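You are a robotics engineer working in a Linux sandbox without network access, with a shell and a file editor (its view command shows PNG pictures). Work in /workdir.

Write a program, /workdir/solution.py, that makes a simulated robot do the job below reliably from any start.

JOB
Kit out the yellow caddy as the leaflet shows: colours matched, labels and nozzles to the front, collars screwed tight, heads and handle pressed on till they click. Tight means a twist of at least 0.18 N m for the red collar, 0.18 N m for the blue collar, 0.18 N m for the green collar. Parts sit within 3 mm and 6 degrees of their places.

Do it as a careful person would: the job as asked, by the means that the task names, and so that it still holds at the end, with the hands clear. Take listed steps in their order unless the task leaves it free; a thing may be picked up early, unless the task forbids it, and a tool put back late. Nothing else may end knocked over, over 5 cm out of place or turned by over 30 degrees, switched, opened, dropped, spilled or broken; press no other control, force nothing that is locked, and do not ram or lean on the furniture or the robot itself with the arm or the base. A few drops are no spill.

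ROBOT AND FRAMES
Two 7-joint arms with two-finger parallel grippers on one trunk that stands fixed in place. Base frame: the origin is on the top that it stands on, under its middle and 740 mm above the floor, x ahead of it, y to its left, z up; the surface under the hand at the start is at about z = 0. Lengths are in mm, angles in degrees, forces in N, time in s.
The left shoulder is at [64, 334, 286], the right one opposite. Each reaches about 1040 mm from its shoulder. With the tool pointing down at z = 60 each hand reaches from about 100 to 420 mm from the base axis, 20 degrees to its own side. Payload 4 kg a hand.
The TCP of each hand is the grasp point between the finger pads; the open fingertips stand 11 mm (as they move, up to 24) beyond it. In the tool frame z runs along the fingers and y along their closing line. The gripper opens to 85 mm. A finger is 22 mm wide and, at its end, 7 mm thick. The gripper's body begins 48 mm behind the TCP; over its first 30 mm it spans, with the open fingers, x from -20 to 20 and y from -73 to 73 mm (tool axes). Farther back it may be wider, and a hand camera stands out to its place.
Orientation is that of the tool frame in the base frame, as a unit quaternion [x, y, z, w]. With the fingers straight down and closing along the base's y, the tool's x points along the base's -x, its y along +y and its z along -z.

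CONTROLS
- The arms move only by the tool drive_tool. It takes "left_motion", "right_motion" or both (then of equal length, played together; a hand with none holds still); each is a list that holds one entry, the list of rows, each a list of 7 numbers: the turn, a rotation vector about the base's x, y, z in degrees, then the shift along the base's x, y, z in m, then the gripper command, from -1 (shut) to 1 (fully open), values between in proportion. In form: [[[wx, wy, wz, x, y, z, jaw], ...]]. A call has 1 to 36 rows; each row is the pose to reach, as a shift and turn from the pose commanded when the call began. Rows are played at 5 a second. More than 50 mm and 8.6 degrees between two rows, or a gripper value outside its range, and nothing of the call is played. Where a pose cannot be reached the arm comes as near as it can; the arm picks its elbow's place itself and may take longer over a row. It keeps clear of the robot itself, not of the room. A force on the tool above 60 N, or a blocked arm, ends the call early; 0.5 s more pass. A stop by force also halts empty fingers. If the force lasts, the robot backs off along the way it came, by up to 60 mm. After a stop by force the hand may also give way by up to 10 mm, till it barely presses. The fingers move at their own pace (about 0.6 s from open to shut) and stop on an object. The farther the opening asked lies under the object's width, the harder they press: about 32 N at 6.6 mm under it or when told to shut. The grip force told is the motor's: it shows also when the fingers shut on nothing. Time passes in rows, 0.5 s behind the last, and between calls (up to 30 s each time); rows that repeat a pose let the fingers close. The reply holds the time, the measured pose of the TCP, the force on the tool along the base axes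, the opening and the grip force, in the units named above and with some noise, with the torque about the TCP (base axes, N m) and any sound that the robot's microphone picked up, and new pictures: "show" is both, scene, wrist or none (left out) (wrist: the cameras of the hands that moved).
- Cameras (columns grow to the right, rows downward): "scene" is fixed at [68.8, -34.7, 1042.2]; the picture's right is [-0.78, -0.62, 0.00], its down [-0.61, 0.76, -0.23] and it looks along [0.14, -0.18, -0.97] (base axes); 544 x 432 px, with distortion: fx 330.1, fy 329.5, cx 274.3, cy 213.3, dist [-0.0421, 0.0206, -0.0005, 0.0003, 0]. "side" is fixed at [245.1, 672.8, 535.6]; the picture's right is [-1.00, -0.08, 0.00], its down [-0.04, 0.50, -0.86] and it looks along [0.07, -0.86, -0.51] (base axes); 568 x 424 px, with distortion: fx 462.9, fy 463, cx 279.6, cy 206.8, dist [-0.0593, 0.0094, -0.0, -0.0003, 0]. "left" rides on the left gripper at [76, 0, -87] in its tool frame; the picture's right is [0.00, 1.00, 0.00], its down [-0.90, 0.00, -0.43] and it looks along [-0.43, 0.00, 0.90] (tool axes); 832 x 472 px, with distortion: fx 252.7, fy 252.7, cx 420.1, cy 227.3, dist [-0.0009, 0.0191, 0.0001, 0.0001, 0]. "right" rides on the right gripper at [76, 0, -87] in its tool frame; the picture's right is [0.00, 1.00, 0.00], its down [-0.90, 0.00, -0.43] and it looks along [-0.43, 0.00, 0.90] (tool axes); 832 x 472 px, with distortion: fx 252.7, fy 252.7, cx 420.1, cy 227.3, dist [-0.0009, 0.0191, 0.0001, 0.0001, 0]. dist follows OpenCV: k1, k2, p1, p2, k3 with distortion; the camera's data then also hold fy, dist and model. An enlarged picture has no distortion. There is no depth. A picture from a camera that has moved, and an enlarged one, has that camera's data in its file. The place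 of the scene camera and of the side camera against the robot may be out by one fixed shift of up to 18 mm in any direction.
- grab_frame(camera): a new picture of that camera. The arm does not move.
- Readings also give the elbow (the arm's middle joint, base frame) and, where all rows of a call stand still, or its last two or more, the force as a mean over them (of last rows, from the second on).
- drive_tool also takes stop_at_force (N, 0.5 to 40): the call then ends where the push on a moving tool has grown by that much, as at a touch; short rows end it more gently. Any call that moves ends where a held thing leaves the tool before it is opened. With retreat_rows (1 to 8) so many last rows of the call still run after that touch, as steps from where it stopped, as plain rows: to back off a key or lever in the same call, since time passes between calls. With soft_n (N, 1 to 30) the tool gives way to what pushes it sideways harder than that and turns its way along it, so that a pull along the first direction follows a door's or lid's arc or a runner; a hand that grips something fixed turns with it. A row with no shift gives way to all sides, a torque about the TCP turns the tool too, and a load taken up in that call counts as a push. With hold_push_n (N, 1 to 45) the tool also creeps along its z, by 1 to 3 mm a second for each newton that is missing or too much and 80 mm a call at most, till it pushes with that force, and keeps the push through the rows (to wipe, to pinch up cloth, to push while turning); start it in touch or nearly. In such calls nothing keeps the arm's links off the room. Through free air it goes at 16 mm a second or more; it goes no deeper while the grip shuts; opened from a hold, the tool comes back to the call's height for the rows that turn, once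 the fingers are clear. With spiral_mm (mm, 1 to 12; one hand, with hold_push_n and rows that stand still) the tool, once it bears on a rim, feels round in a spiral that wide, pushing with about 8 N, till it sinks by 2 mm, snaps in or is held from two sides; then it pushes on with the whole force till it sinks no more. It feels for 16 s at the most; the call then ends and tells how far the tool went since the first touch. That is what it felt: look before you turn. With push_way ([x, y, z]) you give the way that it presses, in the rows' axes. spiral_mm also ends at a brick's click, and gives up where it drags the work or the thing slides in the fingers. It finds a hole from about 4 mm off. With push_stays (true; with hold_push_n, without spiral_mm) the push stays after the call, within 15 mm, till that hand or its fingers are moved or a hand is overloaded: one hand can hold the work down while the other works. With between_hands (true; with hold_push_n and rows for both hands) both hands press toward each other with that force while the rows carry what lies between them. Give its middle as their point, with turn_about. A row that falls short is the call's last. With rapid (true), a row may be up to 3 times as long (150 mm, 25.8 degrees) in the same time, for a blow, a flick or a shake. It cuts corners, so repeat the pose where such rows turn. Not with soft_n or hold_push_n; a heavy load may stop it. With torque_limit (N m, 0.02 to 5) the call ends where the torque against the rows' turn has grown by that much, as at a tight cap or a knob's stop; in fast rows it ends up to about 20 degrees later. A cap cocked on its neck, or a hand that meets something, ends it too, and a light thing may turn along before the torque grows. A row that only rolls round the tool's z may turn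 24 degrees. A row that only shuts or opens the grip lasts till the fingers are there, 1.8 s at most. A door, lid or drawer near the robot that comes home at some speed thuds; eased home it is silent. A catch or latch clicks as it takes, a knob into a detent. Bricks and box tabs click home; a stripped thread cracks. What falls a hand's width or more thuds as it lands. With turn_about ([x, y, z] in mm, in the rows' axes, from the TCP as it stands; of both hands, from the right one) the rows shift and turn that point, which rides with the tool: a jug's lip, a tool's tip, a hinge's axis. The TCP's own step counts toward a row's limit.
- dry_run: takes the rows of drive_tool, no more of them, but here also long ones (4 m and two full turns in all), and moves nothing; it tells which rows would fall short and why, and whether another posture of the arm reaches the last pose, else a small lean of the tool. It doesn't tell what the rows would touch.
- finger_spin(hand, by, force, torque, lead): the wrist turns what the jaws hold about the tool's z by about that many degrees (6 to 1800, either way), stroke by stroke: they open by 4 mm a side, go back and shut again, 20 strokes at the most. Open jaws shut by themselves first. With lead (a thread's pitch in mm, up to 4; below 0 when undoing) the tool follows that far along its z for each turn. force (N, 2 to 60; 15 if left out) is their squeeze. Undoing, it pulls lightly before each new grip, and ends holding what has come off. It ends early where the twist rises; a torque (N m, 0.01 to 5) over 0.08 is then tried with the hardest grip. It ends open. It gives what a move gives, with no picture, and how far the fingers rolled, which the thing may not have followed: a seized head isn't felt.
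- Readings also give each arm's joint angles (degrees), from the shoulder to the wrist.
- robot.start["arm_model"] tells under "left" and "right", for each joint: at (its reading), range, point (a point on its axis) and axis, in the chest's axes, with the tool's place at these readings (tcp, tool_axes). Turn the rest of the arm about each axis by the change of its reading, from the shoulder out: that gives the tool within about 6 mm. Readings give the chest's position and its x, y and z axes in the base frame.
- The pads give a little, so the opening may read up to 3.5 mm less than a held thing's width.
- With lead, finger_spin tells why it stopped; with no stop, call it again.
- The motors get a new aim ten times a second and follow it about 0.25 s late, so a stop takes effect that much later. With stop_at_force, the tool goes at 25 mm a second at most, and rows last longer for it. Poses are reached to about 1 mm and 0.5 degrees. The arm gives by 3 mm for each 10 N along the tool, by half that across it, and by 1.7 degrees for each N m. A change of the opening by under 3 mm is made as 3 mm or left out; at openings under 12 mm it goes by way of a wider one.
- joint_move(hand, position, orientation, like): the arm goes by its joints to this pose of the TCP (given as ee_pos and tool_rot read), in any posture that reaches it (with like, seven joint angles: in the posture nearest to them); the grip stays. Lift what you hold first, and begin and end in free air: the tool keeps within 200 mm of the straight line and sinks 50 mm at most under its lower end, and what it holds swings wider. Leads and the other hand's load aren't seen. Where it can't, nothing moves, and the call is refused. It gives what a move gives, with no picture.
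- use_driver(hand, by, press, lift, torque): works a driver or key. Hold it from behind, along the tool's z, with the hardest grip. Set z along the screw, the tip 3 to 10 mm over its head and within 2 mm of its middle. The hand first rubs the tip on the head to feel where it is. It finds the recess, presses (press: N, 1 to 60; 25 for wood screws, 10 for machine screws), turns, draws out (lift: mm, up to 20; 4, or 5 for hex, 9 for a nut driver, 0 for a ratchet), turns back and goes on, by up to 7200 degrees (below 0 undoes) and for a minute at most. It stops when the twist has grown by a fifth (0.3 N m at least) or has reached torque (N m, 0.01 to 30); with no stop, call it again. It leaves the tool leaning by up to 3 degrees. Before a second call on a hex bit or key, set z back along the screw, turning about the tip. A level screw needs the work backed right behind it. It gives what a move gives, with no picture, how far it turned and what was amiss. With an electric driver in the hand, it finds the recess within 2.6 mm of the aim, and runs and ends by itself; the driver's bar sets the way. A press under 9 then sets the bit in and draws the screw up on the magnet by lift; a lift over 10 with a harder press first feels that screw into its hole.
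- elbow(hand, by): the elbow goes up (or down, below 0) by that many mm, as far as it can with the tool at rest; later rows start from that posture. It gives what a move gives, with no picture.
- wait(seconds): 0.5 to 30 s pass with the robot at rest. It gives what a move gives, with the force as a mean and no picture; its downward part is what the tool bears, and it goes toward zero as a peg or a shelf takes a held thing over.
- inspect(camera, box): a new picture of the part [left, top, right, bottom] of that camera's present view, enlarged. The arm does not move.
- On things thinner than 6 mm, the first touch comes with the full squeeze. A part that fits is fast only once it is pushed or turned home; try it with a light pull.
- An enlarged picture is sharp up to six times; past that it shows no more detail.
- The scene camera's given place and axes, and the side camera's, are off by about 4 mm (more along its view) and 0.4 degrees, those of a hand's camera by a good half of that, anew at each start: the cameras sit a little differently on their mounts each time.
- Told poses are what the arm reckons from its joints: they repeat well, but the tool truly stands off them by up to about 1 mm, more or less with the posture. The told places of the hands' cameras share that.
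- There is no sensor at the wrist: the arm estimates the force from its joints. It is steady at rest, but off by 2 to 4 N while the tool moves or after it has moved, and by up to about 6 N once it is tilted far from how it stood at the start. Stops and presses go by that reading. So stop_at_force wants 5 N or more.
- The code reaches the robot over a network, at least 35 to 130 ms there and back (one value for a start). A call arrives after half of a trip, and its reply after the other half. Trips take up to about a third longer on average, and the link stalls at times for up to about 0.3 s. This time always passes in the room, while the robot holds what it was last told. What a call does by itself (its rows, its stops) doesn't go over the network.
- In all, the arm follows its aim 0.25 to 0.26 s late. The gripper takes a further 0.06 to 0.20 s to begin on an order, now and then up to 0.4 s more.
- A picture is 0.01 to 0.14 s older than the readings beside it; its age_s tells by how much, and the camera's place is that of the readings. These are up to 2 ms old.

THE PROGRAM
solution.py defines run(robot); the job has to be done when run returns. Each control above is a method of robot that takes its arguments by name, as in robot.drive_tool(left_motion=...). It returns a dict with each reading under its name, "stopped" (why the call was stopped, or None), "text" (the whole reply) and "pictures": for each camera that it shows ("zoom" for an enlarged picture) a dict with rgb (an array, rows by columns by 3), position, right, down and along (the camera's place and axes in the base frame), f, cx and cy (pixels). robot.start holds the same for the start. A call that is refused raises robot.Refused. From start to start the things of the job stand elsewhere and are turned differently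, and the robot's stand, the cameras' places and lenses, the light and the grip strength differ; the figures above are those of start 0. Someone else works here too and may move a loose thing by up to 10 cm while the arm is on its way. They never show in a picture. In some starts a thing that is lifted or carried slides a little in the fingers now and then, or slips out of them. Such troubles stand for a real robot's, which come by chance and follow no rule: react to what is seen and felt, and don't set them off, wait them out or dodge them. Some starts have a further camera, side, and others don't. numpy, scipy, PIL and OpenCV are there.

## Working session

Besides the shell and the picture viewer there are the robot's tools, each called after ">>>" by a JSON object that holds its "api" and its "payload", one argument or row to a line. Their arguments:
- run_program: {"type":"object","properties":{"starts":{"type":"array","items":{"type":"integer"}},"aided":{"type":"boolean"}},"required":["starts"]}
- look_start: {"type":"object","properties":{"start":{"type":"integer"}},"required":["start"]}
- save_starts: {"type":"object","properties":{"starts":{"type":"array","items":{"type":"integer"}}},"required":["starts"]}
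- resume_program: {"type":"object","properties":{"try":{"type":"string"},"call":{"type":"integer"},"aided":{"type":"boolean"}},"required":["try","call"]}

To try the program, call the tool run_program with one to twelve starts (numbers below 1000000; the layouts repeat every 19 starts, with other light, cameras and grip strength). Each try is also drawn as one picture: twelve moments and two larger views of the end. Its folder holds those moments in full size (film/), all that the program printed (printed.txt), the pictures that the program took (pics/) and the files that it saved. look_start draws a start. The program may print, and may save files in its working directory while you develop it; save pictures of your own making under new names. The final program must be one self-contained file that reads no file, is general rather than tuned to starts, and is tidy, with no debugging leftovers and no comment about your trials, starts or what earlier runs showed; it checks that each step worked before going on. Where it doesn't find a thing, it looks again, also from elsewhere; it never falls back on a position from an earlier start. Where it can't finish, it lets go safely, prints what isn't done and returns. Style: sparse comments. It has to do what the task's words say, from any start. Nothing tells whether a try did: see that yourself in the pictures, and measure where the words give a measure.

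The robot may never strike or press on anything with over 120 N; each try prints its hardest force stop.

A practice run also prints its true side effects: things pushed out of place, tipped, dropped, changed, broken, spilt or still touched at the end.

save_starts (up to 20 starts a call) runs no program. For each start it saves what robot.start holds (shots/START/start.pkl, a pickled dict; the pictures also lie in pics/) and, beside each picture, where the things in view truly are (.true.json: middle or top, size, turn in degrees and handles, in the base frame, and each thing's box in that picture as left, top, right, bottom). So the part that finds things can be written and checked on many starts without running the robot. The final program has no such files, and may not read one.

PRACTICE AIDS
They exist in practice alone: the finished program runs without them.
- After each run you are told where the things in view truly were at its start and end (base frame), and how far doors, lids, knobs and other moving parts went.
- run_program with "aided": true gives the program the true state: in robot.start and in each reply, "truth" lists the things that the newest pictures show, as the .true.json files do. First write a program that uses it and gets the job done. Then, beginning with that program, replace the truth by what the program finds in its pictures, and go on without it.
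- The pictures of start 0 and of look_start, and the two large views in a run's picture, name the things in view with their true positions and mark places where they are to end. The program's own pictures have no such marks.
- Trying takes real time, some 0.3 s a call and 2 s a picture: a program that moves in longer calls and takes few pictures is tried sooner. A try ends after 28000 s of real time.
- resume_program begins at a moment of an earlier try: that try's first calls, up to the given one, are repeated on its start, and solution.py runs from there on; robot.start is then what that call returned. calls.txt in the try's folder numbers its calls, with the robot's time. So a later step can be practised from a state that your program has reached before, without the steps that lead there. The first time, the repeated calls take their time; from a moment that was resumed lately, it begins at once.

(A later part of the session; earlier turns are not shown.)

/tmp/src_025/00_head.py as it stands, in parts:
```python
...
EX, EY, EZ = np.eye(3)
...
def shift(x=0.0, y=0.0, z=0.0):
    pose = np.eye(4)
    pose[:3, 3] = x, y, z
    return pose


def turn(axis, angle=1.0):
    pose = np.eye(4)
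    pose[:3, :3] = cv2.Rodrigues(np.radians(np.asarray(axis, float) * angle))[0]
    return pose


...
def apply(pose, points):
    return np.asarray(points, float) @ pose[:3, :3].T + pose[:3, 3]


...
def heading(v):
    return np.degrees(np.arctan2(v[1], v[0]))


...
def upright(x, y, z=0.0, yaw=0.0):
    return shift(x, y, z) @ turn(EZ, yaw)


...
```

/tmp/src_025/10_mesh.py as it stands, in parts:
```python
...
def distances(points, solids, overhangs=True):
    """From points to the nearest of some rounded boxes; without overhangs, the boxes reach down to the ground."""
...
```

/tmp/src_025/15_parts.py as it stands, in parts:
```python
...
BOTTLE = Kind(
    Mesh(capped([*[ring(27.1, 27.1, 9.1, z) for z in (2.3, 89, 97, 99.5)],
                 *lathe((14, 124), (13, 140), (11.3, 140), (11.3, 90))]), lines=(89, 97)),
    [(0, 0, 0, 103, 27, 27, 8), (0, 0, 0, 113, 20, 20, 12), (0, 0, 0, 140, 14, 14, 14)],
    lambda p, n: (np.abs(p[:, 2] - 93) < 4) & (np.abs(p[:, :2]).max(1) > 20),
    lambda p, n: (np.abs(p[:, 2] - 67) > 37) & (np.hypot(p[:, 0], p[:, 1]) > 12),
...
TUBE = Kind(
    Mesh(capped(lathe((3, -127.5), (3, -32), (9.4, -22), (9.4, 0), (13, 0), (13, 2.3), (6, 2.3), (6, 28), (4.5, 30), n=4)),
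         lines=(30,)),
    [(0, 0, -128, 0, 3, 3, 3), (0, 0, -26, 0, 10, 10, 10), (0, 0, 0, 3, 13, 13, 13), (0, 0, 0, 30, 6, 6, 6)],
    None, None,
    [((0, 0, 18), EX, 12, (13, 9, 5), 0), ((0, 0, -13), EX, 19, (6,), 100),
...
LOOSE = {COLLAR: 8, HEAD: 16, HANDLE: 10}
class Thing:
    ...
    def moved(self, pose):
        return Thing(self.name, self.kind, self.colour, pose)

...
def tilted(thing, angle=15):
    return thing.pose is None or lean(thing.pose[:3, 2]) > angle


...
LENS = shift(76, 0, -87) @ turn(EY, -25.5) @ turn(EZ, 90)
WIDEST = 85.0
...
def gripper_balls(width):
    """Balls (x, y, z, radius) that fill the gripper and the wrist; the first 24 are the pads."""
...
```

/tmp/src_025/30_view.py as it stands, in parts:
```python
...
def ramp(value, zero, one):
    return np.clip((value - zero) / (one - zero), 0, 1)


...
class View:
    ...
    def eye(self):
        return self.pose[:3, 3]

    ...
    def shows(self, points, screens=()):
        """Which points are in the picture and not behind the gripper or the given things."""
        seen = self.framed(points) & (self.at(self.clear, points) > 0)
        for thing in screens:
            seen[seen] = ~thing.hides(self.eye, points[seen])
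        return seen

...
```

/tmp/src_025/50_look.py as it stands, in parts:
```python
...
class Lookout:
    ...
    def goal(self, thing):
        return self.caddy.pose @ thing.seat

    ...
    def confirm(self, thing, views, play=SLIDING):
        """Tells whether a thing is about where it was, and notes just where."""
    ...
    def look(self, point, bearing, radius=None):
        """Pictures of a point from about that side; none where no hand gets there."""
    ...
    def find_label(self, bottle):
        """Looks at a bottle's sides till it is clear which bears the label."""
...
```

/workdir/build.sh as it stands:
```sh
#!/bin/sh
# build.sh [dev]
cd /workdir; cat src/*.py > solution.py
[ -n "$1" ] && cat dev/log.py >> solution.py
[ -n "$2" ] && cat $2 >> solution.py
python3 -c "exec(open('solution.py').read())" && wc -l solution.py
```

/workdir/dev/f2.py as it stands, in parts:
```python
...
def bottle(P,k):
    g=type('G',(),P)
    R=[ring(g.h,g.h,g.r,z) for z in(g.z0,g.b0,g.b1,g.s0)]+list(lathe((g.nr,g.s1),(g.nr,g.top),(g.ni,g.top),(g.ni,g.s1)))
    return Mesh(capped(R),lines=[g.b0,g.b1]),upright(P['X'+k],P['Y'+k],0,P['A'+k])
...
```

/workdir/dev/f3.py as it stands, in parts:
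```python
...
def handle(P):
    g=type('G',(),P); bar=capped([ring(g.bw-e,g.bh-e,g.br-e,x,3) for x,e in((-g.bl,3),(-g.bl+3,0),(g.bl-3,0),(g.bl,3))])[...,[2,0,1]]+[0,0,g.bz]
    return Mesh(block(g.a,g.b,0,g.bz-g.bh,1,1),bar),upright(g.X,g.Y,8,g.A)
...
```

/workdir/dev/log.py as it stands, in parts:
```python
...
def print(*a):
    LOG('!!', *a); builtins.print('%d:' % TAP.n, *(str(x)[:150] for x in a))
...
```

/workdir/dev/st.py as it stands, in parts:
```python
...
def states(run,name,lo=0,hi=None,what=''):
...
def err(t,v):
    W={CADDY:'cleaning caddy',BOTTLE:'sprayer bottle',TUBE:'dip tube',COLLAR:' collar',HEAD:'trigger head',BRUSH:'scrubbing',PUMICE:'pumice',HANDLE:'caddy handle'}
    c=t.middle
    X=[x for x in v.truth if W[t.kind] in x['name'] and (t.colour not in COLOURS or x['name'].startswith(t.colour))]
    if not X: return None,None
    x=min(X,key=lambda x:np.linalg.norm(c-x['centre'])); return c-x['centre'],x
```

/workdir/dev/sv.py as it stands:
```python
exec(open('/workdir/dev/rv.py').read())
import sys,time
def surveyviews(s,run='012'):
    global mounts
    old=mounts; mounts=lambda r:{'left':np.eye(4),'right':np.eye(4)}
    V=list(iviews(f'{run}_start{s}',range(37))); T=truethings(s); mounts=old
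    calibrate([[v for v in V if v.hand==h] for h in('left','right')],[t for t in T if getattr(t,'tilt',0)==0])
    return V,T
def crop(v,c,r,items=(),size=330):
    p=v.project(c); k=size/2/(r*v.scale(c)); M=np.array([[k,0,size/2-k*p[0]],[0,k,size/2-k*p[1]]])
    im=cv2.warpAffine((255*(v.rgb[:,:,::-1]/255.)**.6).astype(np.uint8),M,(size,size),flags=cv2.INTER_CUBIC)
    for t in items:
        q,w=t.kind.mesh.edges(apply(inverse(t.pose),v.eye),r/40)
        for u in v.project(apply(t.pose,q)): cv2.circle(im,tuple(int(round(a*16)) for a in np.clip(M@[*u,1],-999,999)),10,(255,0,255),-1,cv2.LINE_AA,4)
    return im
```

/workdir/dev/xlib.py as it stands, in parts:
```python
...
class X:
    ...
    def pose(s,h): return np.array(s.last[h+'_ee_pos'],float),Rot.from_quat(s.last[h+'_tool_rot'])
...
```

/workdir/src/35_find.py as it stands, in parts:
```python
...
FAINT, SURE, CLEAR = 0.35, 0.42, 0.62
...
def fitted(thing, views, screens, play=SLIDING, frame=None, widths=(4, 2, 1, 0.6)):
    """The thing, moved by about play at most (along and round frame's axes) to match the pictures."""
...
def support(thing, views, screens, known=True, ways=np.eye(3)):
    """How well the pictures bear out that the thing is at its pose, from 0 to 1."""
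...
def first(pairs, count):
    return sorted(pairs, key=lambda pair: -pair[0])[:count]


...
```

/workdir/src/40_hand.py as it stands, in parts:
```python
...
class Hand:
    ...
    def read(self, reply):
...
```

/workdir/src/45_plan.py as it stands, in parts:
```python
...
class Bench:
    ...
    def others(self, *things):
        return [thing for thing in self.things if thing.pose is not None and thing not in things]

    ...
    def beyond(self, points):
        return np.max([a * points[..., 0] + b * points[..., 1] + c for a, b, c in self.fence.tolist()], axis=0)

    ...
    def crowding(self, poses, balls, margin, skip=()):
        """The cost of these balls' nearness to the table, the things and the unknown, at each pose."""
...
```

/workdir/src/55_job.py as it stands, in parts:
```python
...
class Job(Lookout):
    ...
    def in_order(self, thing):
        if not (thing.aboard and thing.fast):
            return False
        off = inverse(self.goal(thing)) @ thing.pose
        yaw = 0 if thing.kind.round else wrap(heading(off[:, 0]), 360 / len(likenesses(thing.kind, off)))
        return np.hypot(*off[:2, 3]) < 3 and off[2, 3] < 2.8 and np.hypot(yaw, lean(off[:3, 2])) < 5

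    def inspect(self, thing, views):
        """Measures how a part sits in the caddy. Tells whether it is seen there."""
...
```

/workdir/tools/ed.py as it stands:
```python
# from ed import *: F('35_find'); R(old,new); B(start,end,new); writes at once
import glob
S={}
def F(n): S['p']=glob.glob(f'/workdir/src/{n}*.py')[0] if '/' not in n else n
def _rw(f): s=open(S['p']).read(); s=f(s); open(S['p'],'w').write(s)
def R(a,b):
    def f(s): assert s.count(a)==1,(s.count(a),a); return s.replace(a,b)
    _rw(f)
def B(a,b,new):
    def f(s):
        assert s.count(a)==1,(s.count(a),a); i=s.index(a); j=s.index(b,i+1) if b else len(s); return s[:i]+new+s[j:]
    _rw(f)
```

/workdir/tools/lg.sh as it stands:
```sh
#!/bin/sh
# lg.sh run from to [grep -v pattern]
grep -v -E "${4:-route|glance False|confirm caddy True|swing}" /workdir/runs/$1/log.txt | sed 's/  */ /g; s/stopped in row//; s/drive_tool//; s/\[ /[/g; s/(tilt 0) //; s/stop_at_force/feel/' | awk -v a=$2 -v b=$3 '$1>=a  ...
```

```bash
cd /workdir; export OMP_NUM_THREADS=1 OPENBLAS_NUM_THREADS=1; PYTHONPATH=tools python3 - <<'E'
from ed import *
F('35')
R("view.shows(points, [handle]) @ weights / 11","view.shows(points + 20 * handle.pose[:3, 2], [handle]) @ weights / 11")
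E
python3 dev/hhold.py
```

```text
61 689 mid -0.1 foot -2.3  1.0 | (6  -0) -3.2  5.4 (0 -12) -2.1 -0.1 (7  10) -2.4  1.1 0.8s
62 690 mid -1.2 foot -0.4  0.8 | (5   0) -1.3  5.5 (5  10) -0.5  1.3 (7 -12) -0.5  0.9 0.9s
62 700 mid -0.3 foot -0.1  0.5 | (8  -0) -1.3  7.2 (7  -8)  0.1 -0.9 (8   1) -1.1  7.3 1.0s
63 550 mid  0.4 foot -1.6 -0.2 | (3  -0) -2.1  2.1 (0  -9) -7.1 -1.5 (6   4) -7.2 -1.1 0.9s
64 659 mid -0.7 foot -1.4  0.9 | (6  -0) -2.3  5.2 (9  12) -1.4  0.4 (6   4) -1.5  0.8 0.9s
65 534 mid  0.4 foot -1.2  0.6 | (6  -0) -1.4  1.3 (1   5) -1.4  1.1 (5  -5) -1.4  2.1 0.9s
66 670 mid -0.4 foot -0.9  0.5 | (4   0) -1.4  2.9 (8  -3) -0.8 -0.0 (5  -4) -0.9  0.1 0.9s
62 685 mid -1.4 foot -0.3  0.4 | (5  -0) -0.4  1.1 (4   9) -0.3  0.5 (2   3) -0.1  1.6 0.9s
62 695 mid -0.3 foot -0.3  0.3 | (1   0) -0.3  0.5 (7  -6) -0.3  0.2 (8 -11) -0.3  0.5 1.0s
67 625 mid -0.1 foot -1.3 -0.1 | (3  -0) -1.5  2.5 (4   7) -1.4  1.9 (2 -11) -1.5  2.2 1.1s
67 635 mid -0.5 foot -1.3  0.7 | (4  -0) -1.6  2.7 (1   2) -1.0  1.1 (3   4) -0.8  2.3 1.0s
68 669 mid -0.2 foot -0.7 -0.2 | (2   0) -0.8  0.6 (3  -9) -0.5 -1.4 (6  10) -0.6 -0.9 1.0s
70 668 mid -0.9 foot -0.3  1.3 | (4   0) -0.8  2.9 (4  -2) -0.5  2.6 (6  12) -0.6  3.1 0.9s
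70 673 mid -0.2 foot  0.2  1.4 | (9  -0) -0.3  2.6 (7  -0) -0.3  2.1 (5   7) -0.3  2.4 1.1s
70 683 mid -0.7 foot  0.0  1.4 | (4   0) -0.2  2.6 (6  10) -0.2  2.1 (1   5) -0.0  1.6 1.0s
70 708 mid -1.1 foot  1.5 -5.0 | (8   0) -0.2  3.0 (0   9)  1.4 -4.5 (9  11) -0.2  3.0 1.0s
71 588 mid -0.1 foot -0.7  0.5 | (1   0) -0.8  1.0 (8   8) -0.8  0.7 (4  -6) -0.8  0.8 1.1s
```

```bash
cd /workdir; export OMP_NUM_THREADS=1 OPENBLAS_NUM_THREADS=1; PYTHONPATH=tools python3 - <<'E'
from ed import *
F('45')
R("""        self.fence = np.array([[0.0, 0.0, 0.0]])
""","""        self.fence = np.array([[0.0, 0.0, 0.0]])
        self.trunk = [(0, 0, 0, 135, 68, 68, 68), (-25, 0, 0, 900, 60, 50, 40),
                      *((*hand.linkage.shoulder[:2], 0, 335, 48, 48, 48) for hand in hands)]
""")
R("""        parts = [(np.eye(4), [(0, 0, 0, 135, 68, 68, 68), (-25, 0, 0, 900, 60, 50, 40),
                              *((*each.linkage.shoulder[:2], 0, 335, 48, 48, 48) for each in self.hands)]),
                 (shift(*other.linkage.shoulder) @ turn(EY, -22), [(0, 0, -45, 480, 62, 68, 62), (300, 0, 370, 900, 330, 75, 20)])]
""","""        parts = (np.eye(4), self.trunk), (shift(*other.linkage.shoulder) @ turn(EY, -22), PARKED_ARM)
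""")
R("""SIGHT = np""","""PARKED_ARM = [(0, 0, -45, 480, 62, 68, 62), (300, 0, 370, 900, 330, 75, 20)]
SIGHT = np""")
R("""        cost += self.crowding(poses, gripper_balls(WIDEST), 40)
""","""        sights = np.linspace((poses @ LENS)[:, :3, 3], point, 14)[:-2]
        cost += self.crowding(poses, gripper_balls(WIDEST), 40) + 200 * ramp(distances(sights, self.trunk).min(0), 40, 15)
""")
R("""        return odds * (1 if held_up and gaps.min() > -6.5 else 0.6) * (1 - 0.3 * ramp(self.beyond(guess.middle), 10, 90))
""","""        return odds * (1 if held_up and gaps.min() > -6.5 else 0.6)
""")
R("""        # The caddy's pockets are hollow.
""","""        odds *= (1 - 0.15 * ramp(gaps.min(), 3, 7)) * (1 - 0.3 * ramp(self.beyond(guess.middle), 10, 90))
        # The caddy's pockets are hollow.
""")
F('15')
R("self.last_seen, self.label_votes = None, np.zeros(4)","self.last_seen, self.label_votes, self.label_looks = None, np.zeros(4), 0")
F('50')
B("    def find_label","    def glance",'''    def find_label(self, bottle):
        """Looks at a bottle's sides, four times at most where it stands, till it is clear which bears the label."""
        for rank, aside in ((0, 30), (1, -30), (0, -30), (0, 0))[bottle.label_looks:]:
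            if bottle.kind is not BOTTLE or tilted(bottle) or bottle.label_votes[0] - bottle.label_votes[1:].max() > 0.6:
                return
            bottle.label_looks += 1
            side = np.argsort(-bottle.label_votes, kind="stable")[rank]
            self.confirm(bottle, self.look(bottle.middle, heading(-bottle.pose[:, 1]) + 90 * side + aside, 110))

''')
R("            thing.label_votes = np.zeros(4)\n","            thing.label_votes, thing.label_looks = np.zeros(4), 0\n")
F('55')
R("            thing.sightings = []\n","            thing.sightings, thing.label_looks = [], 0\n")
B("        guesses = [thing.moved(goal @ upright(0, 0, z, yaw))","        seen = score >=",'''
        def tried(height, play):
            match = fitted(thing.moved(goal @ upright(0, 0, height, yaw)), views, others, play, goal, (2.5, 1.5, 0.8, 0.5))
            doubt = abs(match.pose[2, 3] - goal[2, 3]) / (300 if thing.kind in LOOSE else 60)
            return support(match, views, others) - doubt, match

        score, match = first([tried(0, SEATED), *(tried(height, PROUD) for height in {0, 5, LOOSE.get(thing.kind, 0)})], 1)[0]
''')
R("IN_SEAT = np.array([0.4, 0.4, 4, 0.3, 0.3, 6])","SEATED, PROUD = np.array([[0.4, 0.4, 0.3, 0.3, 0.3, 6], [0.4, 0.4, 4, 0.3, 0.3, 6]])")
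E
cat > dev/instest.py <<'E'
exec(open('/workdir/dev/st.py').read())
import collections
for run in sys.argv[1:]:
    out=[]
    for job,a,n in states(run,'inspect',1,9999):
        t,V=a; t.fast=True; ok=job.inspect(t,V); e,x=err(t,V[0])
        if e is not None and (not ok or not job.in_order(t) or abs(e[2])>2): out.append('%d %s %s %s z%.1f'%(n,t.name,ok,job.in_order(t),e[2]))
    print(run,out)
E
ls runs | grep "^02[56]" | xargs -P2 -n3 python3 dev/instest.py
```

```text
025_start61 []
025_start62 ['728 handle False True z86.9', '732 handle False False z96.7']
025_start63 []
025_start64 ['364 red collar True False z-0.6']
025_start65 []
025_start66 ['409 blue collar True False z-0.7', '681 handle True True z2.2']
026_start69 []
026_start70 ['408 blue collar True False z-0.7']
026_start71 ['383 blue collar True False z-0.6']
026_start62 ['308 green dip tube False True z0.3']
026_start67 ['163 blue bottle True False z4.1', '388 blue collar True False z-1.2']
026_start68 []
```

```bash
cd /workdir; export OMP_NUM_THREADS=1 OPENBLAS_NUM_THREADS=1; tools/lg.sh 026_start67 150 172 "route|glance" | cut -c1-150; cat > /tmp/t1.py <<'E'
exec(open('/workdir/dev/st.py').read())
ims=[]
for run,lo in (('026_start67',163),('026_start62',250),('026_start62',308),('026_start68',240)):
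  for job,a,n in states(run,'inspect',lo,lo):
    t,V=a; g=t.moved(job.goal(t)); o=job.bench.others(t)
    m=fitted(g,V,o,SEATED,g.pose,(2.5,1.5,.8,.5)); print(run,n,support(m,V,o),[support(m,[v],o) for v in V]); job.inspect(t,V); print(support(t,V,o))
    c=apply(g.pose,[0,0,0 if t.kind is TUBE else 100]); r=35 if t.kind is TUBE else 60
    ims.append(np.vstack([crop(V[0],c,r,[m],size=380),crop(V[0],c,r,[],size=380)]))
cv2.imwrite('/tmp/a.png',np.hstack(ims[:4]))
E
python3 /tmp/t1.py
```

```text
152 .  {'feel': 7} right [280.9, -62.9, 108.6] F [-0.1, 2.0, 1.9] w 53.9 [' 10 (right hand): FORCE']
157 confirm caddy True at [322.5 28.5 27.5] yaw -92 lean 0.0 ERR [1.5 0.5 -1.5] -0.3 sup 0.72
157 inspect green bottle True at [280.8 -62.6 84. ] yaw -92 lean 0.2 ERR [-0.2 -0.6 2. ] -0.3 sup 0.81
157 install ======== green bottle done=True
163 confirm caddy True at [322.5 28.4 27.5] yaw -92 lean 0.0 ERR [1.5 0.4 -1.5] -0.3 sup 0.60
163 inspect red bottle True at [287.7 121.8 84.4] yaw -92 lean 0.2 ERR [0.7 -0.2 2.4] -0.2 sup 0.69
163 inspect blue bottle True at [283. 30.7 86.1] yaw -92 lean 0.5 ERR [0. -0.3 4.1] 0.4 sup 0.69
163 inspect green bottle True at [280.7 -62.3 83.9] yaw -92 lean 0.3 ERR [-0.3 -0.3 1.9] -0.4 sup 0.68
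163 transfer blue bottle right (283 31 111|178 1) w 54.0/70.0 c 0
168 spot parts tray True at [302.4 -281. 68.7] yaw -106 lean 0.0 sup 0.57
170 inspect blue bottle True at [283.5 30.4 84.5] yaw -92 lean 0.1 ERR [0.5 -0.6 2.5] -0.0 sup 0.82
170 take in order cpu 4
170 install ======== blue bottle done=True cpu 4
170 transfer red dip tube right (364 -233 167|139 0) w 12/28 c 0
026_start67 163 0.6780826187285723 [np.float64(0.6540703994942311), np.float64(0.6746783843149616)]
0.6780823719653291
026_start67 163 0.6443716440771993 [np.float64(0.6155432517342898), np.float64(0.6508841785307881)]
0.6874101958360095
026_start67 163 0.6805418771249018 [np.float64(0.6396134801463236), np.float64(0.7015698613393553)]
0.6805748272292345
026_start62 250 0.5278262348510296 [np.float64(0.5250093326390335), np.float64(0.49263964815375166)]
0.543472124454741
026_start62 308 0.35038637276227186 [np.float64(0.3311791652485212), np.float64(0.34495703844117537)]
0.44306020859978656
026_start68 240 0.48468669479623794 [np.float64(0.4758228643870892), np.float64(0.4592026491962045)]
0.48192445960112423
```

View /tmp/a.png

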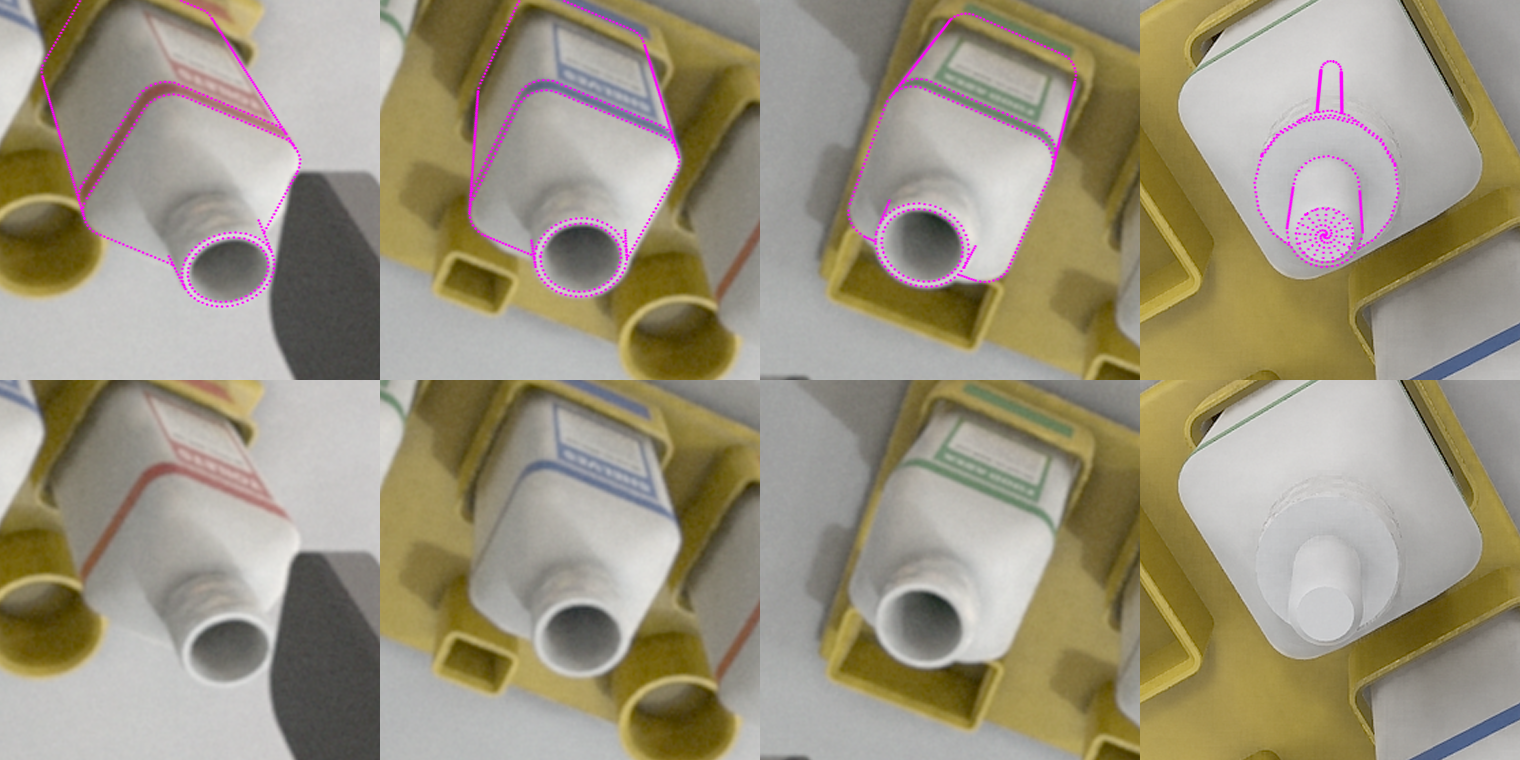

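```bash
cd /workdir; export OMP_NUM_THREADS=1 OPENBLAS_NUM_THREADS=1; PYTHONPATH=tools python3 - <<'E'
from ed import *
F('55')
R("seen = score >= (FAINT if thing.kind is TUBE else 1.15 * SURE)","seen = score >= SURE * (0.6 if thing.kind is TUBE else 1.15)")
E
./build.sh dev; echo 12 0| xargs -P2 -n1 python3 dev/fake.py full | cut -c1-200
```

```text
1974 solution.py
12 33s n516 el7 sag99 wall46 q3 50 [] [] l8 l22 l53 r0 r15 l0 l0 l8 l0 r0 r4 l4 l4 l0 l15 l15
0 62s n643 el19 sag92 wall240 q3 42 [] [] l0 r0 r0 r0 r0 r0 r15 r22 l23 l0 l0 l0 l0 l0 l0 r4 l19 r13> r45 l0 l8 r23 r8
```

>>> {"api": "run_program", "payload": {
  "starts": [69,72,73,77,78,81],
  "aided": true
}}

```text
start 69: the program ran to its end; ended at 1543 s after 1105 calls; force stops 0; side effects: none; picture: runs/027_start69/film.png
truly, at the start (base frame, mm): cleaning caddy middle [293.0, 158.0, 29.0], turned -86.0 degrees; red-banded sprayer bottle middle [119.0, 435.0, 70.0], turned -73.0 degrees; dip tube middle [311.0, -97.0, 88.0], turned -104.0 degrees; blue-banded sprayer bottle middle [82.0, 202.0, 70.0], turned -176.0 degrees; dip tube middle [296.0, -159.0, 88.0], turned -104.0 degrees; green-banded sprayer bottle middle [303.0, 361.0, 70.0], turned 116.0 degrees; dip tube middle [280.0, -221.0, 88.0], turned -104.0 degrees; scrubbing brush middle [419.0, 280.0, 59.0], turned -65.0 degrees; pumice block middle [389.0, 417.0, 38.0], turned -54.0 degrees; red collar middle [152.0, -123.0, 19.0], turned -104.0 degrees; red trigger head middle [207.0, -203.0, 46.0], turned -104.0 degrees; blue collar middle [137.0, -185.0, 19.0], turned -104.0 degrees; blue trigger head middle [238.0, -79.0, 46.0], turned -104.0 degrees; green collar middle [168.0, -61.0, 19.0], turned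 -104.0 degrees; green trigger head middle [222.0, -141.0, 46.0], turned -104.0 degrees; caddy handle middle [350.0, -203.0, 125.0], turned -104.0 degrees
truly, at the end (base frame, mm): cleaning caddy middle [293.0, 158.0, 29.0], turned -86.0 degrees; red-banded sprayer bottle middle [248.0, 248.0, 82.0], turned -86.0 degrees; dip tube middle [260.0, 64.0, 103.0], turned -73.0 degrees; blue-banded sprayer bottle middle [254.0, 156.0, 82.0], turned -86.0 degrees; dip tube middle [254.0, 156.0, 103.0], turned -78.0 degrees; green-banded sprayer bottle middle [260.0, 64.0, 82.0], turned -87.0 degrees; dip tube middle [247.0, 248.0, 103.0], turned 60.0 degrees; scrubbing brush middle [329.0, 252.0, 71.0], turned -98.0 degrees; pumice block middle [340.0, 70.0, 50.0], turned 94.0 degrees; red collar middle [248.0, 248.0, 146.0], turned -140.0 degrees; red trigger head middle [238.0, 247.0, 169.0], turned -87.0 degrees; blue collar middle [254.0, 156.0, 146.0], turned -71.0 degrees; blue trigger head middle [244.0, 156.0, 170.0], turned -86.0 degrees; green collar middle [260.0, 64.0, 146.0], turned -80.0 degrees; green trigger head middle [250.0, 63.0, 169.0], turned -86.0 degrees; caddy handle middle [335.0, 161.0, 129.0], turned 94.0 degrees
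743: Setback: the pumice block could not be lined up
799: Setback: the pumice block does not go in
833: Setback: the pumice block does not go in
855: Setback: the pumice block could not be lined up
883: Setback: the pumice block could not be lined up
1105: The caddy is kitted out.

start 72: the program ran to its end; ended at 1932 s after 1240 calls; force stops 0; side effects: none; picture: runs/027_start72/film.png
truly, at the start (base frame, mm): cleaning caddy middle [292.0, -52.0, 29.0], turned -91.0 degrees; red-banded sprayer bottle middle [422.0, -13.0, 70.0], turned -110.0 degrees; dip tube middle [389.0, -304.0, 88.0], turned -93.0 degrees; blue-banded sprayer bottle middle [425.0, 309.0, 70.0], turned 12.0 degrees; dip tube middle [385.0, -368.0, 88.0], turned -93.0 degrees; green-banded sprayer bottle middle [421.0, 176.0, 70.0], turned -155.0 degrees; dip tube middle [381.0, -432.0, 88.0], turned -93.0 degrees; scrubbing brush middle [205.0, 254.0, 59.0], turned 97.0 degrees; pumice block middle [133.0, -97.0, 38.0], turned -120.0 degrees; red collar middle [219.0, -360.0, 19.0], turned 20.0 degrees; red trigger head middle [306.0, -427.0, 46.0], turned -93.0 degrees; blue collar middle [233.0, -423.0, 19.0], turned -93.0 degrees; blue trigger head middle [311.0, -271.0, 21.0], turned 87.0 degrees; green collar middle [241.0, -295.0, 19.0], turned -93.0 degrees; green trigger head middle [309.0, -363.0, 46.0], turned -93.0 degrees; caddy handle middle [446.0, -402.0, 125.0], turned -93.0 degrees
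truly, at the end (base frame, mm): cleaning caddy middle [292.0, -52.0, 29.0], turned -91.0 degrees; red-banded sprayer bottle middle [256.0, 41.0, 82.0], turned -91.0 degrees; dip tube middle [255.0, 40.0, 103.0], turned -39.0 degrees; blue-banded sprayer bottle middle [253.0, -51.0, 82.0], turned -91.0 degrees; dip tube middle [254.0, -51.0, 103.0], turned -36.0 degrees; green-banded sprayer bottle middle [252.0, -143.0, 82.0], turned -91.0 degrees; dip tube middle [252.0, -143.0, 103.0], turned -35.0 degrees; scrubbing brush middle [336.0, 39.0, 71.0], turned 31.0 degrees; pumice block middle [330.0, -146.0, 50.0], turned -91.0 degrees; red collar middle [256.0, 41.0, 146.0], turned 123.0 degrees; red trigger head middle [246.0, 41.0, 169.0], turned -92.0 degrees; blue collar middle [253.0, -51.0, 146.0], turned -56.0 degrees; blue trigger head middle [244.0, -51.0, 170.0], turned -92.0 degrees; green collar middle [252.0, -143.0, 146.0], turned -153.0 degrees; green trigger head middle [242.0, -143.0, 170.0], turned -92.0 degrees; caddy handle middle [334.0, -53.0, 129.0], turned -92.0 degrees
95: Setback: the green bottle slipped out
115: Setback: the left hand fell short
161: Setback: the left hand fell short
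674: Setback: the red collar slipped out
1240: The caddy is kitted out.

start 73: the program ran to its end; ended at 1276 s after 797 calls; force stops 0; side effects: none; picture: runs/027_start73/film.png
truly, at the start (base frame, mm): cleaning caddy middle [265.0, -53.0, 29.0], turned -86.0 degrees; red-banded sprayer bottle middle [108.0, 149.0, 70.0], turned 169.0 degrees; dip tube middle [360.0, -348.0, 88.0], turned -101.0 degrees; blue-banded sprayer bottle middle [331.0, 186.0, 70.0], turned 117.0 degrees; dip tube middle [348.0, -410.0, 88.0], turned -101.0 degrees; green-banded sprayer bottle middle [458.0, -182.0, 70.0], turned -61.0 degrees; dip tube middle [335.0, -473.0, 88.0], turned -101.0 degrees; scrubbing brush middle [167.0, 281.0, 59.0], turned 105.0 degrees; pumice block middle [428.0, -9.0, 38.0], turned -97.0 degrees; red collar middle [203.0, -381.0, 19.0], turned -101.0 degrees; red trigger head middle [246.0, -465.0, 20.0], turned -149.0 degrees; blue collar middle [190.0, -444.0, 19.0], turned -101.0 degrees; blue trigger head middle [286.0, -333.0, 46.0], turned -101.0 degrees; green collar middle [215.0, -318.0, 19.0], turned -101.0 degrees; green trigger head middle [274.0, -395.0, 46.0], turned -101.0 degrees; caddy handle middle [403.0, -452.0, 125.0], turned -101.0 degrees
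truly, at the end (base frame, mm): cleaning caddy middle [265.0, -53.0, 29.0], turned -86.0 degrees; red-banded sprayer bottle middle [221.0, 35.0, 82.0], turned -85.0 degrees; dip tube middle [222.0, 36.0, 103.0], turned -33.0 degrees; blue-banded sprayer bottle middle [227.0, -55.0, 82.0], turned -87.0 degrees; dip tube middle [234.0, -148.0, 103.0], turned -40.0 degrees; green-banded sprayer bottle middle [234.0, -148.0, 82.0], turned -84.0 degrees; dip tube middle [227.0, -55.0, 103.0], turned -17.0 degrees; scrubbing brush middle [299.0, 42.0, 71.0], turned 72.0 degrees; pumice block middle [314.0, -141.0, 50.0], turned -85.0 degrees; red collar middle [221.0, 35.0, 146.0], turned -23.0 degrees; red trigger head middle [211.0, 35.0, 170.0], turned -87.0 degrees; blue collar middle [227.0, -55.0, 146.0], turned -85.0 degrees; blue trigger head middle [218.0, -56.0, 169.0], turned -86.0 degrees; green collar middle [234.0, -148.0, 146.0], turned -104.0 degrees; green trigger head middle [224.0, -148.0, 170.0], turned -86.0 degrees; caddy handle middle [307.0, -50.0, 129.0], turned -86.0 degrees
797: The caddy is kitted out.

start 77: the program ran to its end; ended at 1261 s after 775 calls; force stops 0; side effects: none; picture: runs/027_start77/film.png
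truly, at the start (base frame, mm): cleaning caddy middle [324.0, 146.0, 29.0], turned -84.0 degrees; red-banded sprayer bottle middle [169.0, 123.0, 70.0], turned 115.0 degrees; dip tube middle [386.0, -108.0, 88.0], turned -99.0 degrees; blue-banded sprayer bottle middle [469.0, 68.0, 70.0], turned -30.0 degrees; dip tube middle [377.0, -171.0, 88.0], turned -99.0 degrees; green-banded sprayer bottle middle [467.0, 257.0, 70.0], turned -135.0 degrees; dip tube middle [367.0, -234.0, 88.0], turned -99.0 degrees; scrubbing brush middle [406.0, 413.0, 59.0], turned -27.0 degrees; pumice block middle [150.0, 361.0, 38.0], turned -65.0 degrees; red collar middle [214.0, -137.0, 19.0], turned -27.0 degrees; red trigger head middle [292.0, -223.0, 46.0], turned -99.0 degrees; blue collar middle [221.0, -212.0, 19.0], turned -99.0 degrees; blue trigger head middle [312.0, -96.0, 46.0], turned -99.0 degrees; green collar middle [229.0, -67.0, 19.0], turned -24.0 degrees; green trigger head middle [302.0, -160.0, 46.0], turned -99.0 degrees; caddy handle middle [435.0, -210.0, 125.0], turned -99.0 degrees
truly, at the end (base frame, mm): cleaning caddy middle [324.0, 146.0, 29.0], turned -84.0 degrees; red-banded sprayer bottle middle [276.0, 235.0, 82.0], turned -84.0 degrees; dip tube middle [286.0, 143.0, 103.0], turned -85.0 degrees; blue-banded sprayer bottle middle [286.0, 143.0, 82.0], turned -83.0 degrees; dip tube middle [294.0, 51.0, 103.0], turned -75.0 degrees; green-banded sprayer bottle middle [295.0, 51.0, 82.0], turned -86.0 degrees; dip tube middle [276.0, 236.0, 103.0], turned -42.0 degrees; scrubbing brush middle [358.0, 241.0, 71.0], turned -3.0 degrees; pumice block middle [375.0, 59.0, 50.0], turned -85.0 degrees; red collar middle [276.0, 235.0, 147.0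], turned 97.0 degrees; red trigger head middle [266.0, 235.0, 169.0], turned -84.0 degrees; blue collar middle [286.0, 143.0, 146.0], turned -58.0 degrees; blue trigger head middle [276.0, 142.0, 170.0], turned -84.0 degrees; green collar middle [295.0, 51.0, 146.0], turned -1.0 degrees; green trigger head middle [285.0, 50.0, 169.0], turned -85.0 degrees; caddy handle middle [366.0, 150.0, 129.0], turned 96.0 degrees
241: Setback: the blue dip tube slipped out
775: The caddy is kitted out.

start 78: the program ran to its end; ended at 1177 s after 758 calls; force stops 0; side effects: none; picture: runs/027_start78/film.png
truly, at the start (base frame, mm): cleaning caddy middle [321.0, -85.0, 29.0], turned -86.0 degrees; red-banded sprayer bottle middle [351.0, 121.0, 70.0], turned 143.0 degrees; dip tube middle [377.0, -323.0, 88.0], turned -108.0 degrees; blue-banded sprayer bottle middle [164.0, -16.0, 70.0], turned -44.0 degrees; dip tube middle [358.0, -384.0, 88.0], turned -108.0 degrees; green-banded sprayer bottle middle [254.0, 169.0, 70.0], turned 32.0 degrees; dip tube middle [338.0, -445.0, 88.0], turned -108.0 degrees; scrubbing brush middle [362.0, 228.0, 59.0], turned -166.0 degrees; pumice block middle [420.0, 303.0, 38.0], turned 159.0 degrees; red collar middle [196.0, -341.0, 19.0], turned -153.0 degrees; red trigger head middle [266.0, -422.0, 46.0], turned -108.0 degrees; blue collar middle [171.0, -411.0, 18.0], turned 105.0 degrees; blue trigger head middle [305.0, -300.0, 46.0], turned -108.0 degrees; green collar middle [223.0, -272.0, 19.0], turned 131.0 degrees; green trigger head middle [286.0, -361.0, 46.0], turned -108.0 degrees; caddy handle middle [408.0, -432.0, 125.0], turned -108.0 degrees
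truly, at the end (base frame, mm): cleaning caddy middle [321.0, -85.0, 29.0], turned -86.0 degrees; red-banded sprayer bottle middle [276.0, 4.0, 82.0], turned -85.0 degrees; dip tube middle [283.0, -87.0, 103.0], turned -56.0 degrees; blue-banded sprayer bottle middle [283.0, -88.0, 82.0], turned -87.0 degrees; dip tube middle [289.0, -180.0, 103.0], turned -69.0 degrees; green-banded sprayer bottle middle [290.0, -179.0, 82.0], turned -87.0 degrees; dip tube middle [277.0, 3.0, 103.0], turned -33.0 degrees; scrubbing brush middle [357.0, 10.0, 71.0], turned -162.0 degrees; pumice block middle [370.0, -174.0, 50.0], turned -86.0 degrees; red collar middle [276.0, 4.0, 146.0], turned -77.0 degrees; red trigger head middle [266.0, 3.0, 170.0], turned -86.0 degrees; blue collar middle [283.0, -88.0, 146.0], turned 118.0 degrees; blue trigger head middle [273.0, -88.0, 170.0], turned -86.0 degrees; green collar middle [290.0, -179.0, 146.0], turned -143.0 degrees; green trigger head middle [280.0, -180.0, 169.0], turned -86.0 degrees; caddy handle middle [363.0, -82.0, 129.0], turned -86.0 degrees
758: The caddy is kitted out.

start 81: the program ran to its end; ended at 1093 s after 667 calls; force stops 0; side effects: none; picture: runs/027_start81/film.png
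truly, at the start (base frame, mm): cleaning caddy middle [236.0, 173.0, 29.0], turned 90.0 degrees; red-banded sprayer bottle middle [412.0, 503.0, 70.0], turned 39.0 degrees; dip tube middle [377.0, -63.0, 88.0], turned -84.0 degrees; blue-banded sprayer bottle middle [33.0, 175.0, 70.0], turned -33.0 degrees; dip tube middle [384.0, -127.0, 88.0], turned -84.0 degrees; green-banded sprayer bottle middle [389.0, 297.0, 70.0], turned 158.0 degrees; dip tube middle [391.0, -190.0, 88.0], turned -84.0 degrees; scrubbing brush middle [290.0, 455.0, 59.0], turned 170.0 degrees; pumice block middle [223.0, 417.0, 38.0], turned -105.0 degrees; red collar middle [237.0, -143.0, 19.0], turned -84.0 degrees; red trigger head middle [316.0, -199.0, 46.0], turned -84.0 degrees; blue collar middle [244.0, -207.0, 19.0], turned -84.0 degrees; blue trigger head middle [302.0, -71.0, 46.0], turned -84.0 degrees; green collar middle [226.0, -61.0, 19.0], turned 176.0 degrees; green trigger head middle [309.0, -135.0, 46.0], turned -84.0 degrees; caddy handle middle [450.0, -149.0, 125.0], turned -84.0 degrees
truly, at the end (base frame, mm): cleaning caddy middle [236.0, 173.0, 29.0], turned 90.0 degrees; red-banded sprayer bottle middle [274.0, 81.0, 82.0], turned 88.0 degrees; dip tube middle [274.0, 81.0, 103.0], turned -71.0 degrees; blue-banded sprayer bottle middle [274.0, 173.0, 82.0], turned 91.0 degrees; dip tube middle [275.0, 265.0, 103.0], turned -43.0 degrees; green-banded sprayer bottle middle [275.0, 265.0, 82.0], turned 89.0 degrees; dip tube middle [274.0, 174.0, 103.0], turned -36.0 degrees; scrubbing brush middle [193.0, 81.0, 71.0], turned 94.0 degrees; pumice block middle [196.0, 266.0, 50.0], turned -90.0 degrees; red collar middle [274.0, 81.0, 146.0], turned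 -136.0 degrees; red trigger head middle [284.0, 81.0, 170.0], turned 90.0 degrees; blue collar middle [274.0, 173.0, 146.0], turned -48.0 degrees; blue trigger head middle [284.0, 173.0, 170.0], turned 90.0 degrees; green collar middle [275.0, 265.0, 146.0], turned 99.0 degrees; green trigger head middle [285.0, 265.0, 170.0], turned 90.0 degrees; caddy handle middle [194.0, 173.0, 129.0], turned -90.0 degrees
667: The caddy is kitted out.
```

```bash
cd /workdir; tools/lg.sh 027_start69 700 760 | cut -c1-190 | head -50
```

```text
700 inspect brush True at [328.7 252.3 71.2] yaw -131 lean 0.1 ERR [-0.3 0.3 0.2] -0.0 sup 0.80
700 install ======== brush done=True
700 transfer pumice block left (389 417 62|-144 8) w 55/71 c 0
711 confirm pumice block True at [389. 417.5 37.1] yaw 127 lean 0.8 ERR [0. 0.5 -0.9] 1.5 sup 0.76
714 .  {'feel': 12} left [388.5, 416.2, 62.0] F [0.4, -0.1, -0.4] w 71.3 []
715 take pumice block w 55.2 q [-9.8 26.8 1.6 131.7 13.1 15.6 141.2]
727 check_hold pumice block at [340.6 69.3 103.4] yaw -87 lean 0.3 ERR [-0.4 0.3 19.4] -0.7 (tilt 2) sup 0.72 [1.2 0.3 7.7 -0.6 -0.1 0.5]
732 check_hold pumice block at [341.2 69.7 99.3] yaw -86 lean 4.8 ERR [0.2 -0.3 8.3] 0.1 (tilt 2) sup 0.72 [0.5 -0.1 11.4 -1.2 4.6 -0.3]
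737 check_hold pumice block at [339.7 69.6 107.3] yaw -86 lean 9.9 ERR [-0.3 0.6 5.3] 0.2 (tilt 7) sup 0.74 [5.5 -0.2 2.8 -0.1 -9.8 -0.2]
742 check_hold pumice block at [337.6 71.4 115.2] yaw -89 lean 11.3 ERR [-4.4 1.4 7.2] -3.4 (tilt 1) sup 0.68 [0.9 0.8 -2.3 4.2 -7. 3.4]
743 !! Setback: the pumice block could not be lined up
751 check_hold pumice block at [341.3 400. 107.1] yaw 33 lean 15.1 ERR [2.3 -5. 15.1] -0.1 (tilt 11) sup 0.58 [-8.3 -0.6 -7.3 -3.6 14.3 -3. ]
```

```bash
cd /workdir; tools/lg.sh 027_start72 85 260 "glance False|confirm caddy True|swing|route" | cut -c1-230 | head -60
```

```text
89 confirm green bottle True at [420.7 177.3 71.2] yaw -155 lean 0.0 ERR [-0.3 1.3 1.2] 0.3 sup 0.66
91 .  {'feel': 12} left [420.5, 177.0, 96.4] F [1.6, -0.5, -0.3] w 70.4 []
92 take green bottle w 54.1 q [13.3 29.4 -12.9 113.8 10.1 37.9 32.4]
95 .  {} left [257.2, -147.7, 275.2] F [1.4, -0.1, -1.0] w 0.0 ['heard: thud', ' 10 (left hand): the held thing left the tool; the commanded pose is now the measured one']
95 !! Setback: the green bottle slipped out
95 transfer blue bottle left (425 310 97|101 0) w 54.0/70.0 c 0
104 confirm blue bottle True at [425.2 308.8 71.2] yaw 12 lean 0.0 ERR [0.2 -0.2 1.2] -0.1 sup 0.79
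106 .  {'feel': 12} left [425.4, 308.6, 96.4] F [1.6, -1.0, -1.4] w 70.4 []
107 take blue bottle w 54.1 q [15. 26.3 15.8 119.5 -12. 35.3 -92.6]
115 !! Setback: the left hand fell short
120 check_hold blue bottle at [419.3 159.8 130.5] yaw -30 lean 0.5 ERR [-0.7 -0.2 -1.5] 0.0 (tilt 1) sup 0.72 [-0.7 -0.1 -0.4 -0.2 0.5 -0. ]
122 .  {'feel': 7} left [420.5, 160.0, 94.5] F [1.5, 0.7, -1.6] w 54.1 [' 10 (left hand): FORCE']
135 spot blue bottle True at [419. 158.2 71.2] yaw -30 lean 0.0 ERR [-0. 0.2 1.2] -0.3 sup 0.77
148 spot blue bottle True at [419.2 158.2 71.2] yaw -30 lean 0.0 ERR [0.2 0.2 1.2] 0.1 sup 0.75
148 transfer blue bottle left (419 158 97|-120 0) w 54.0/70.0 c 0
152 confirm blue bottle True at [419.7 158.6 71.2] yaw -30 lean 0.0 ERR [0.7 0.6 1.2] -0.0 sup 0.71
154 .  {'feel': 12} left [419.5, 158.6, 96.2] F [-0.8, -1.8, 1.2] w 70.4 []
155 take blue bottle w 54.1 q [13.6 30.6 -16.3 112.1 13.1 39.4 82.1]
159 elbow {'hand': 'left', 'by': 91.6711580978504} -23.4 None
161 !! Setback: the left hand fell short
166 check_hold blue bottle at [420.4 159.2 130.6] yaw -30 lean 1.6 ERR [1.4 1.2 -1.4] 0.4 (tilt 2) sup 0.82 [-0.2 -0. -0.2 1. 0.9 -0.2]
169 .  {'feel': 7} left [420.2, 158.7, 94.4] F [0.6, 0.6, -0.1] w 54.1 [' 10 (left hand): FORCE']
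202 spot green bottle True at [253.1 -95.3 70.1] yaw 172 lean 90.0 ERR [2.1 1.7 -0.9] 143.7 (tilt 90) sup 0.75 cpu 9
226 elbow {'hand': 'left', 'by': 61.22264553361703} -8.4 None
229 spot green bottle True at [253. -95. 70.1] yaw 172 lean 90.0 ERR [2. 2. -0.9] 143.6 (tilt 90) sup 0.70 cpu 9
229 transfer green bottle right (251 -110 81|-98 30) w 54.0/70.0 c 86
253 confirm green bottle True at [253.2 -94.8 70.5] yaw 172 lean 89.5 ERR [2.2 2.2 -0.5] 143.5 (tilt 90) sup 0.68
253 confirm green bottle True at [253.3 -94. 70.5] yaw 172 lean 89.5 ERR [2.3 3. -0.5] 143.7 (tilt 90) sup 0.82
255 .  {'feel': 12} right [251.7, -109.2, 81.4] F [-0.3, 0.7, 1.0] w 70.4 []
256 take green bottle w 54.1 q [64.7 38.2 6.8 109.6 8. 60. -162.3]
260 elbow {'hand': 'right', 'by': 67.80452716297417} -11.4 None
```

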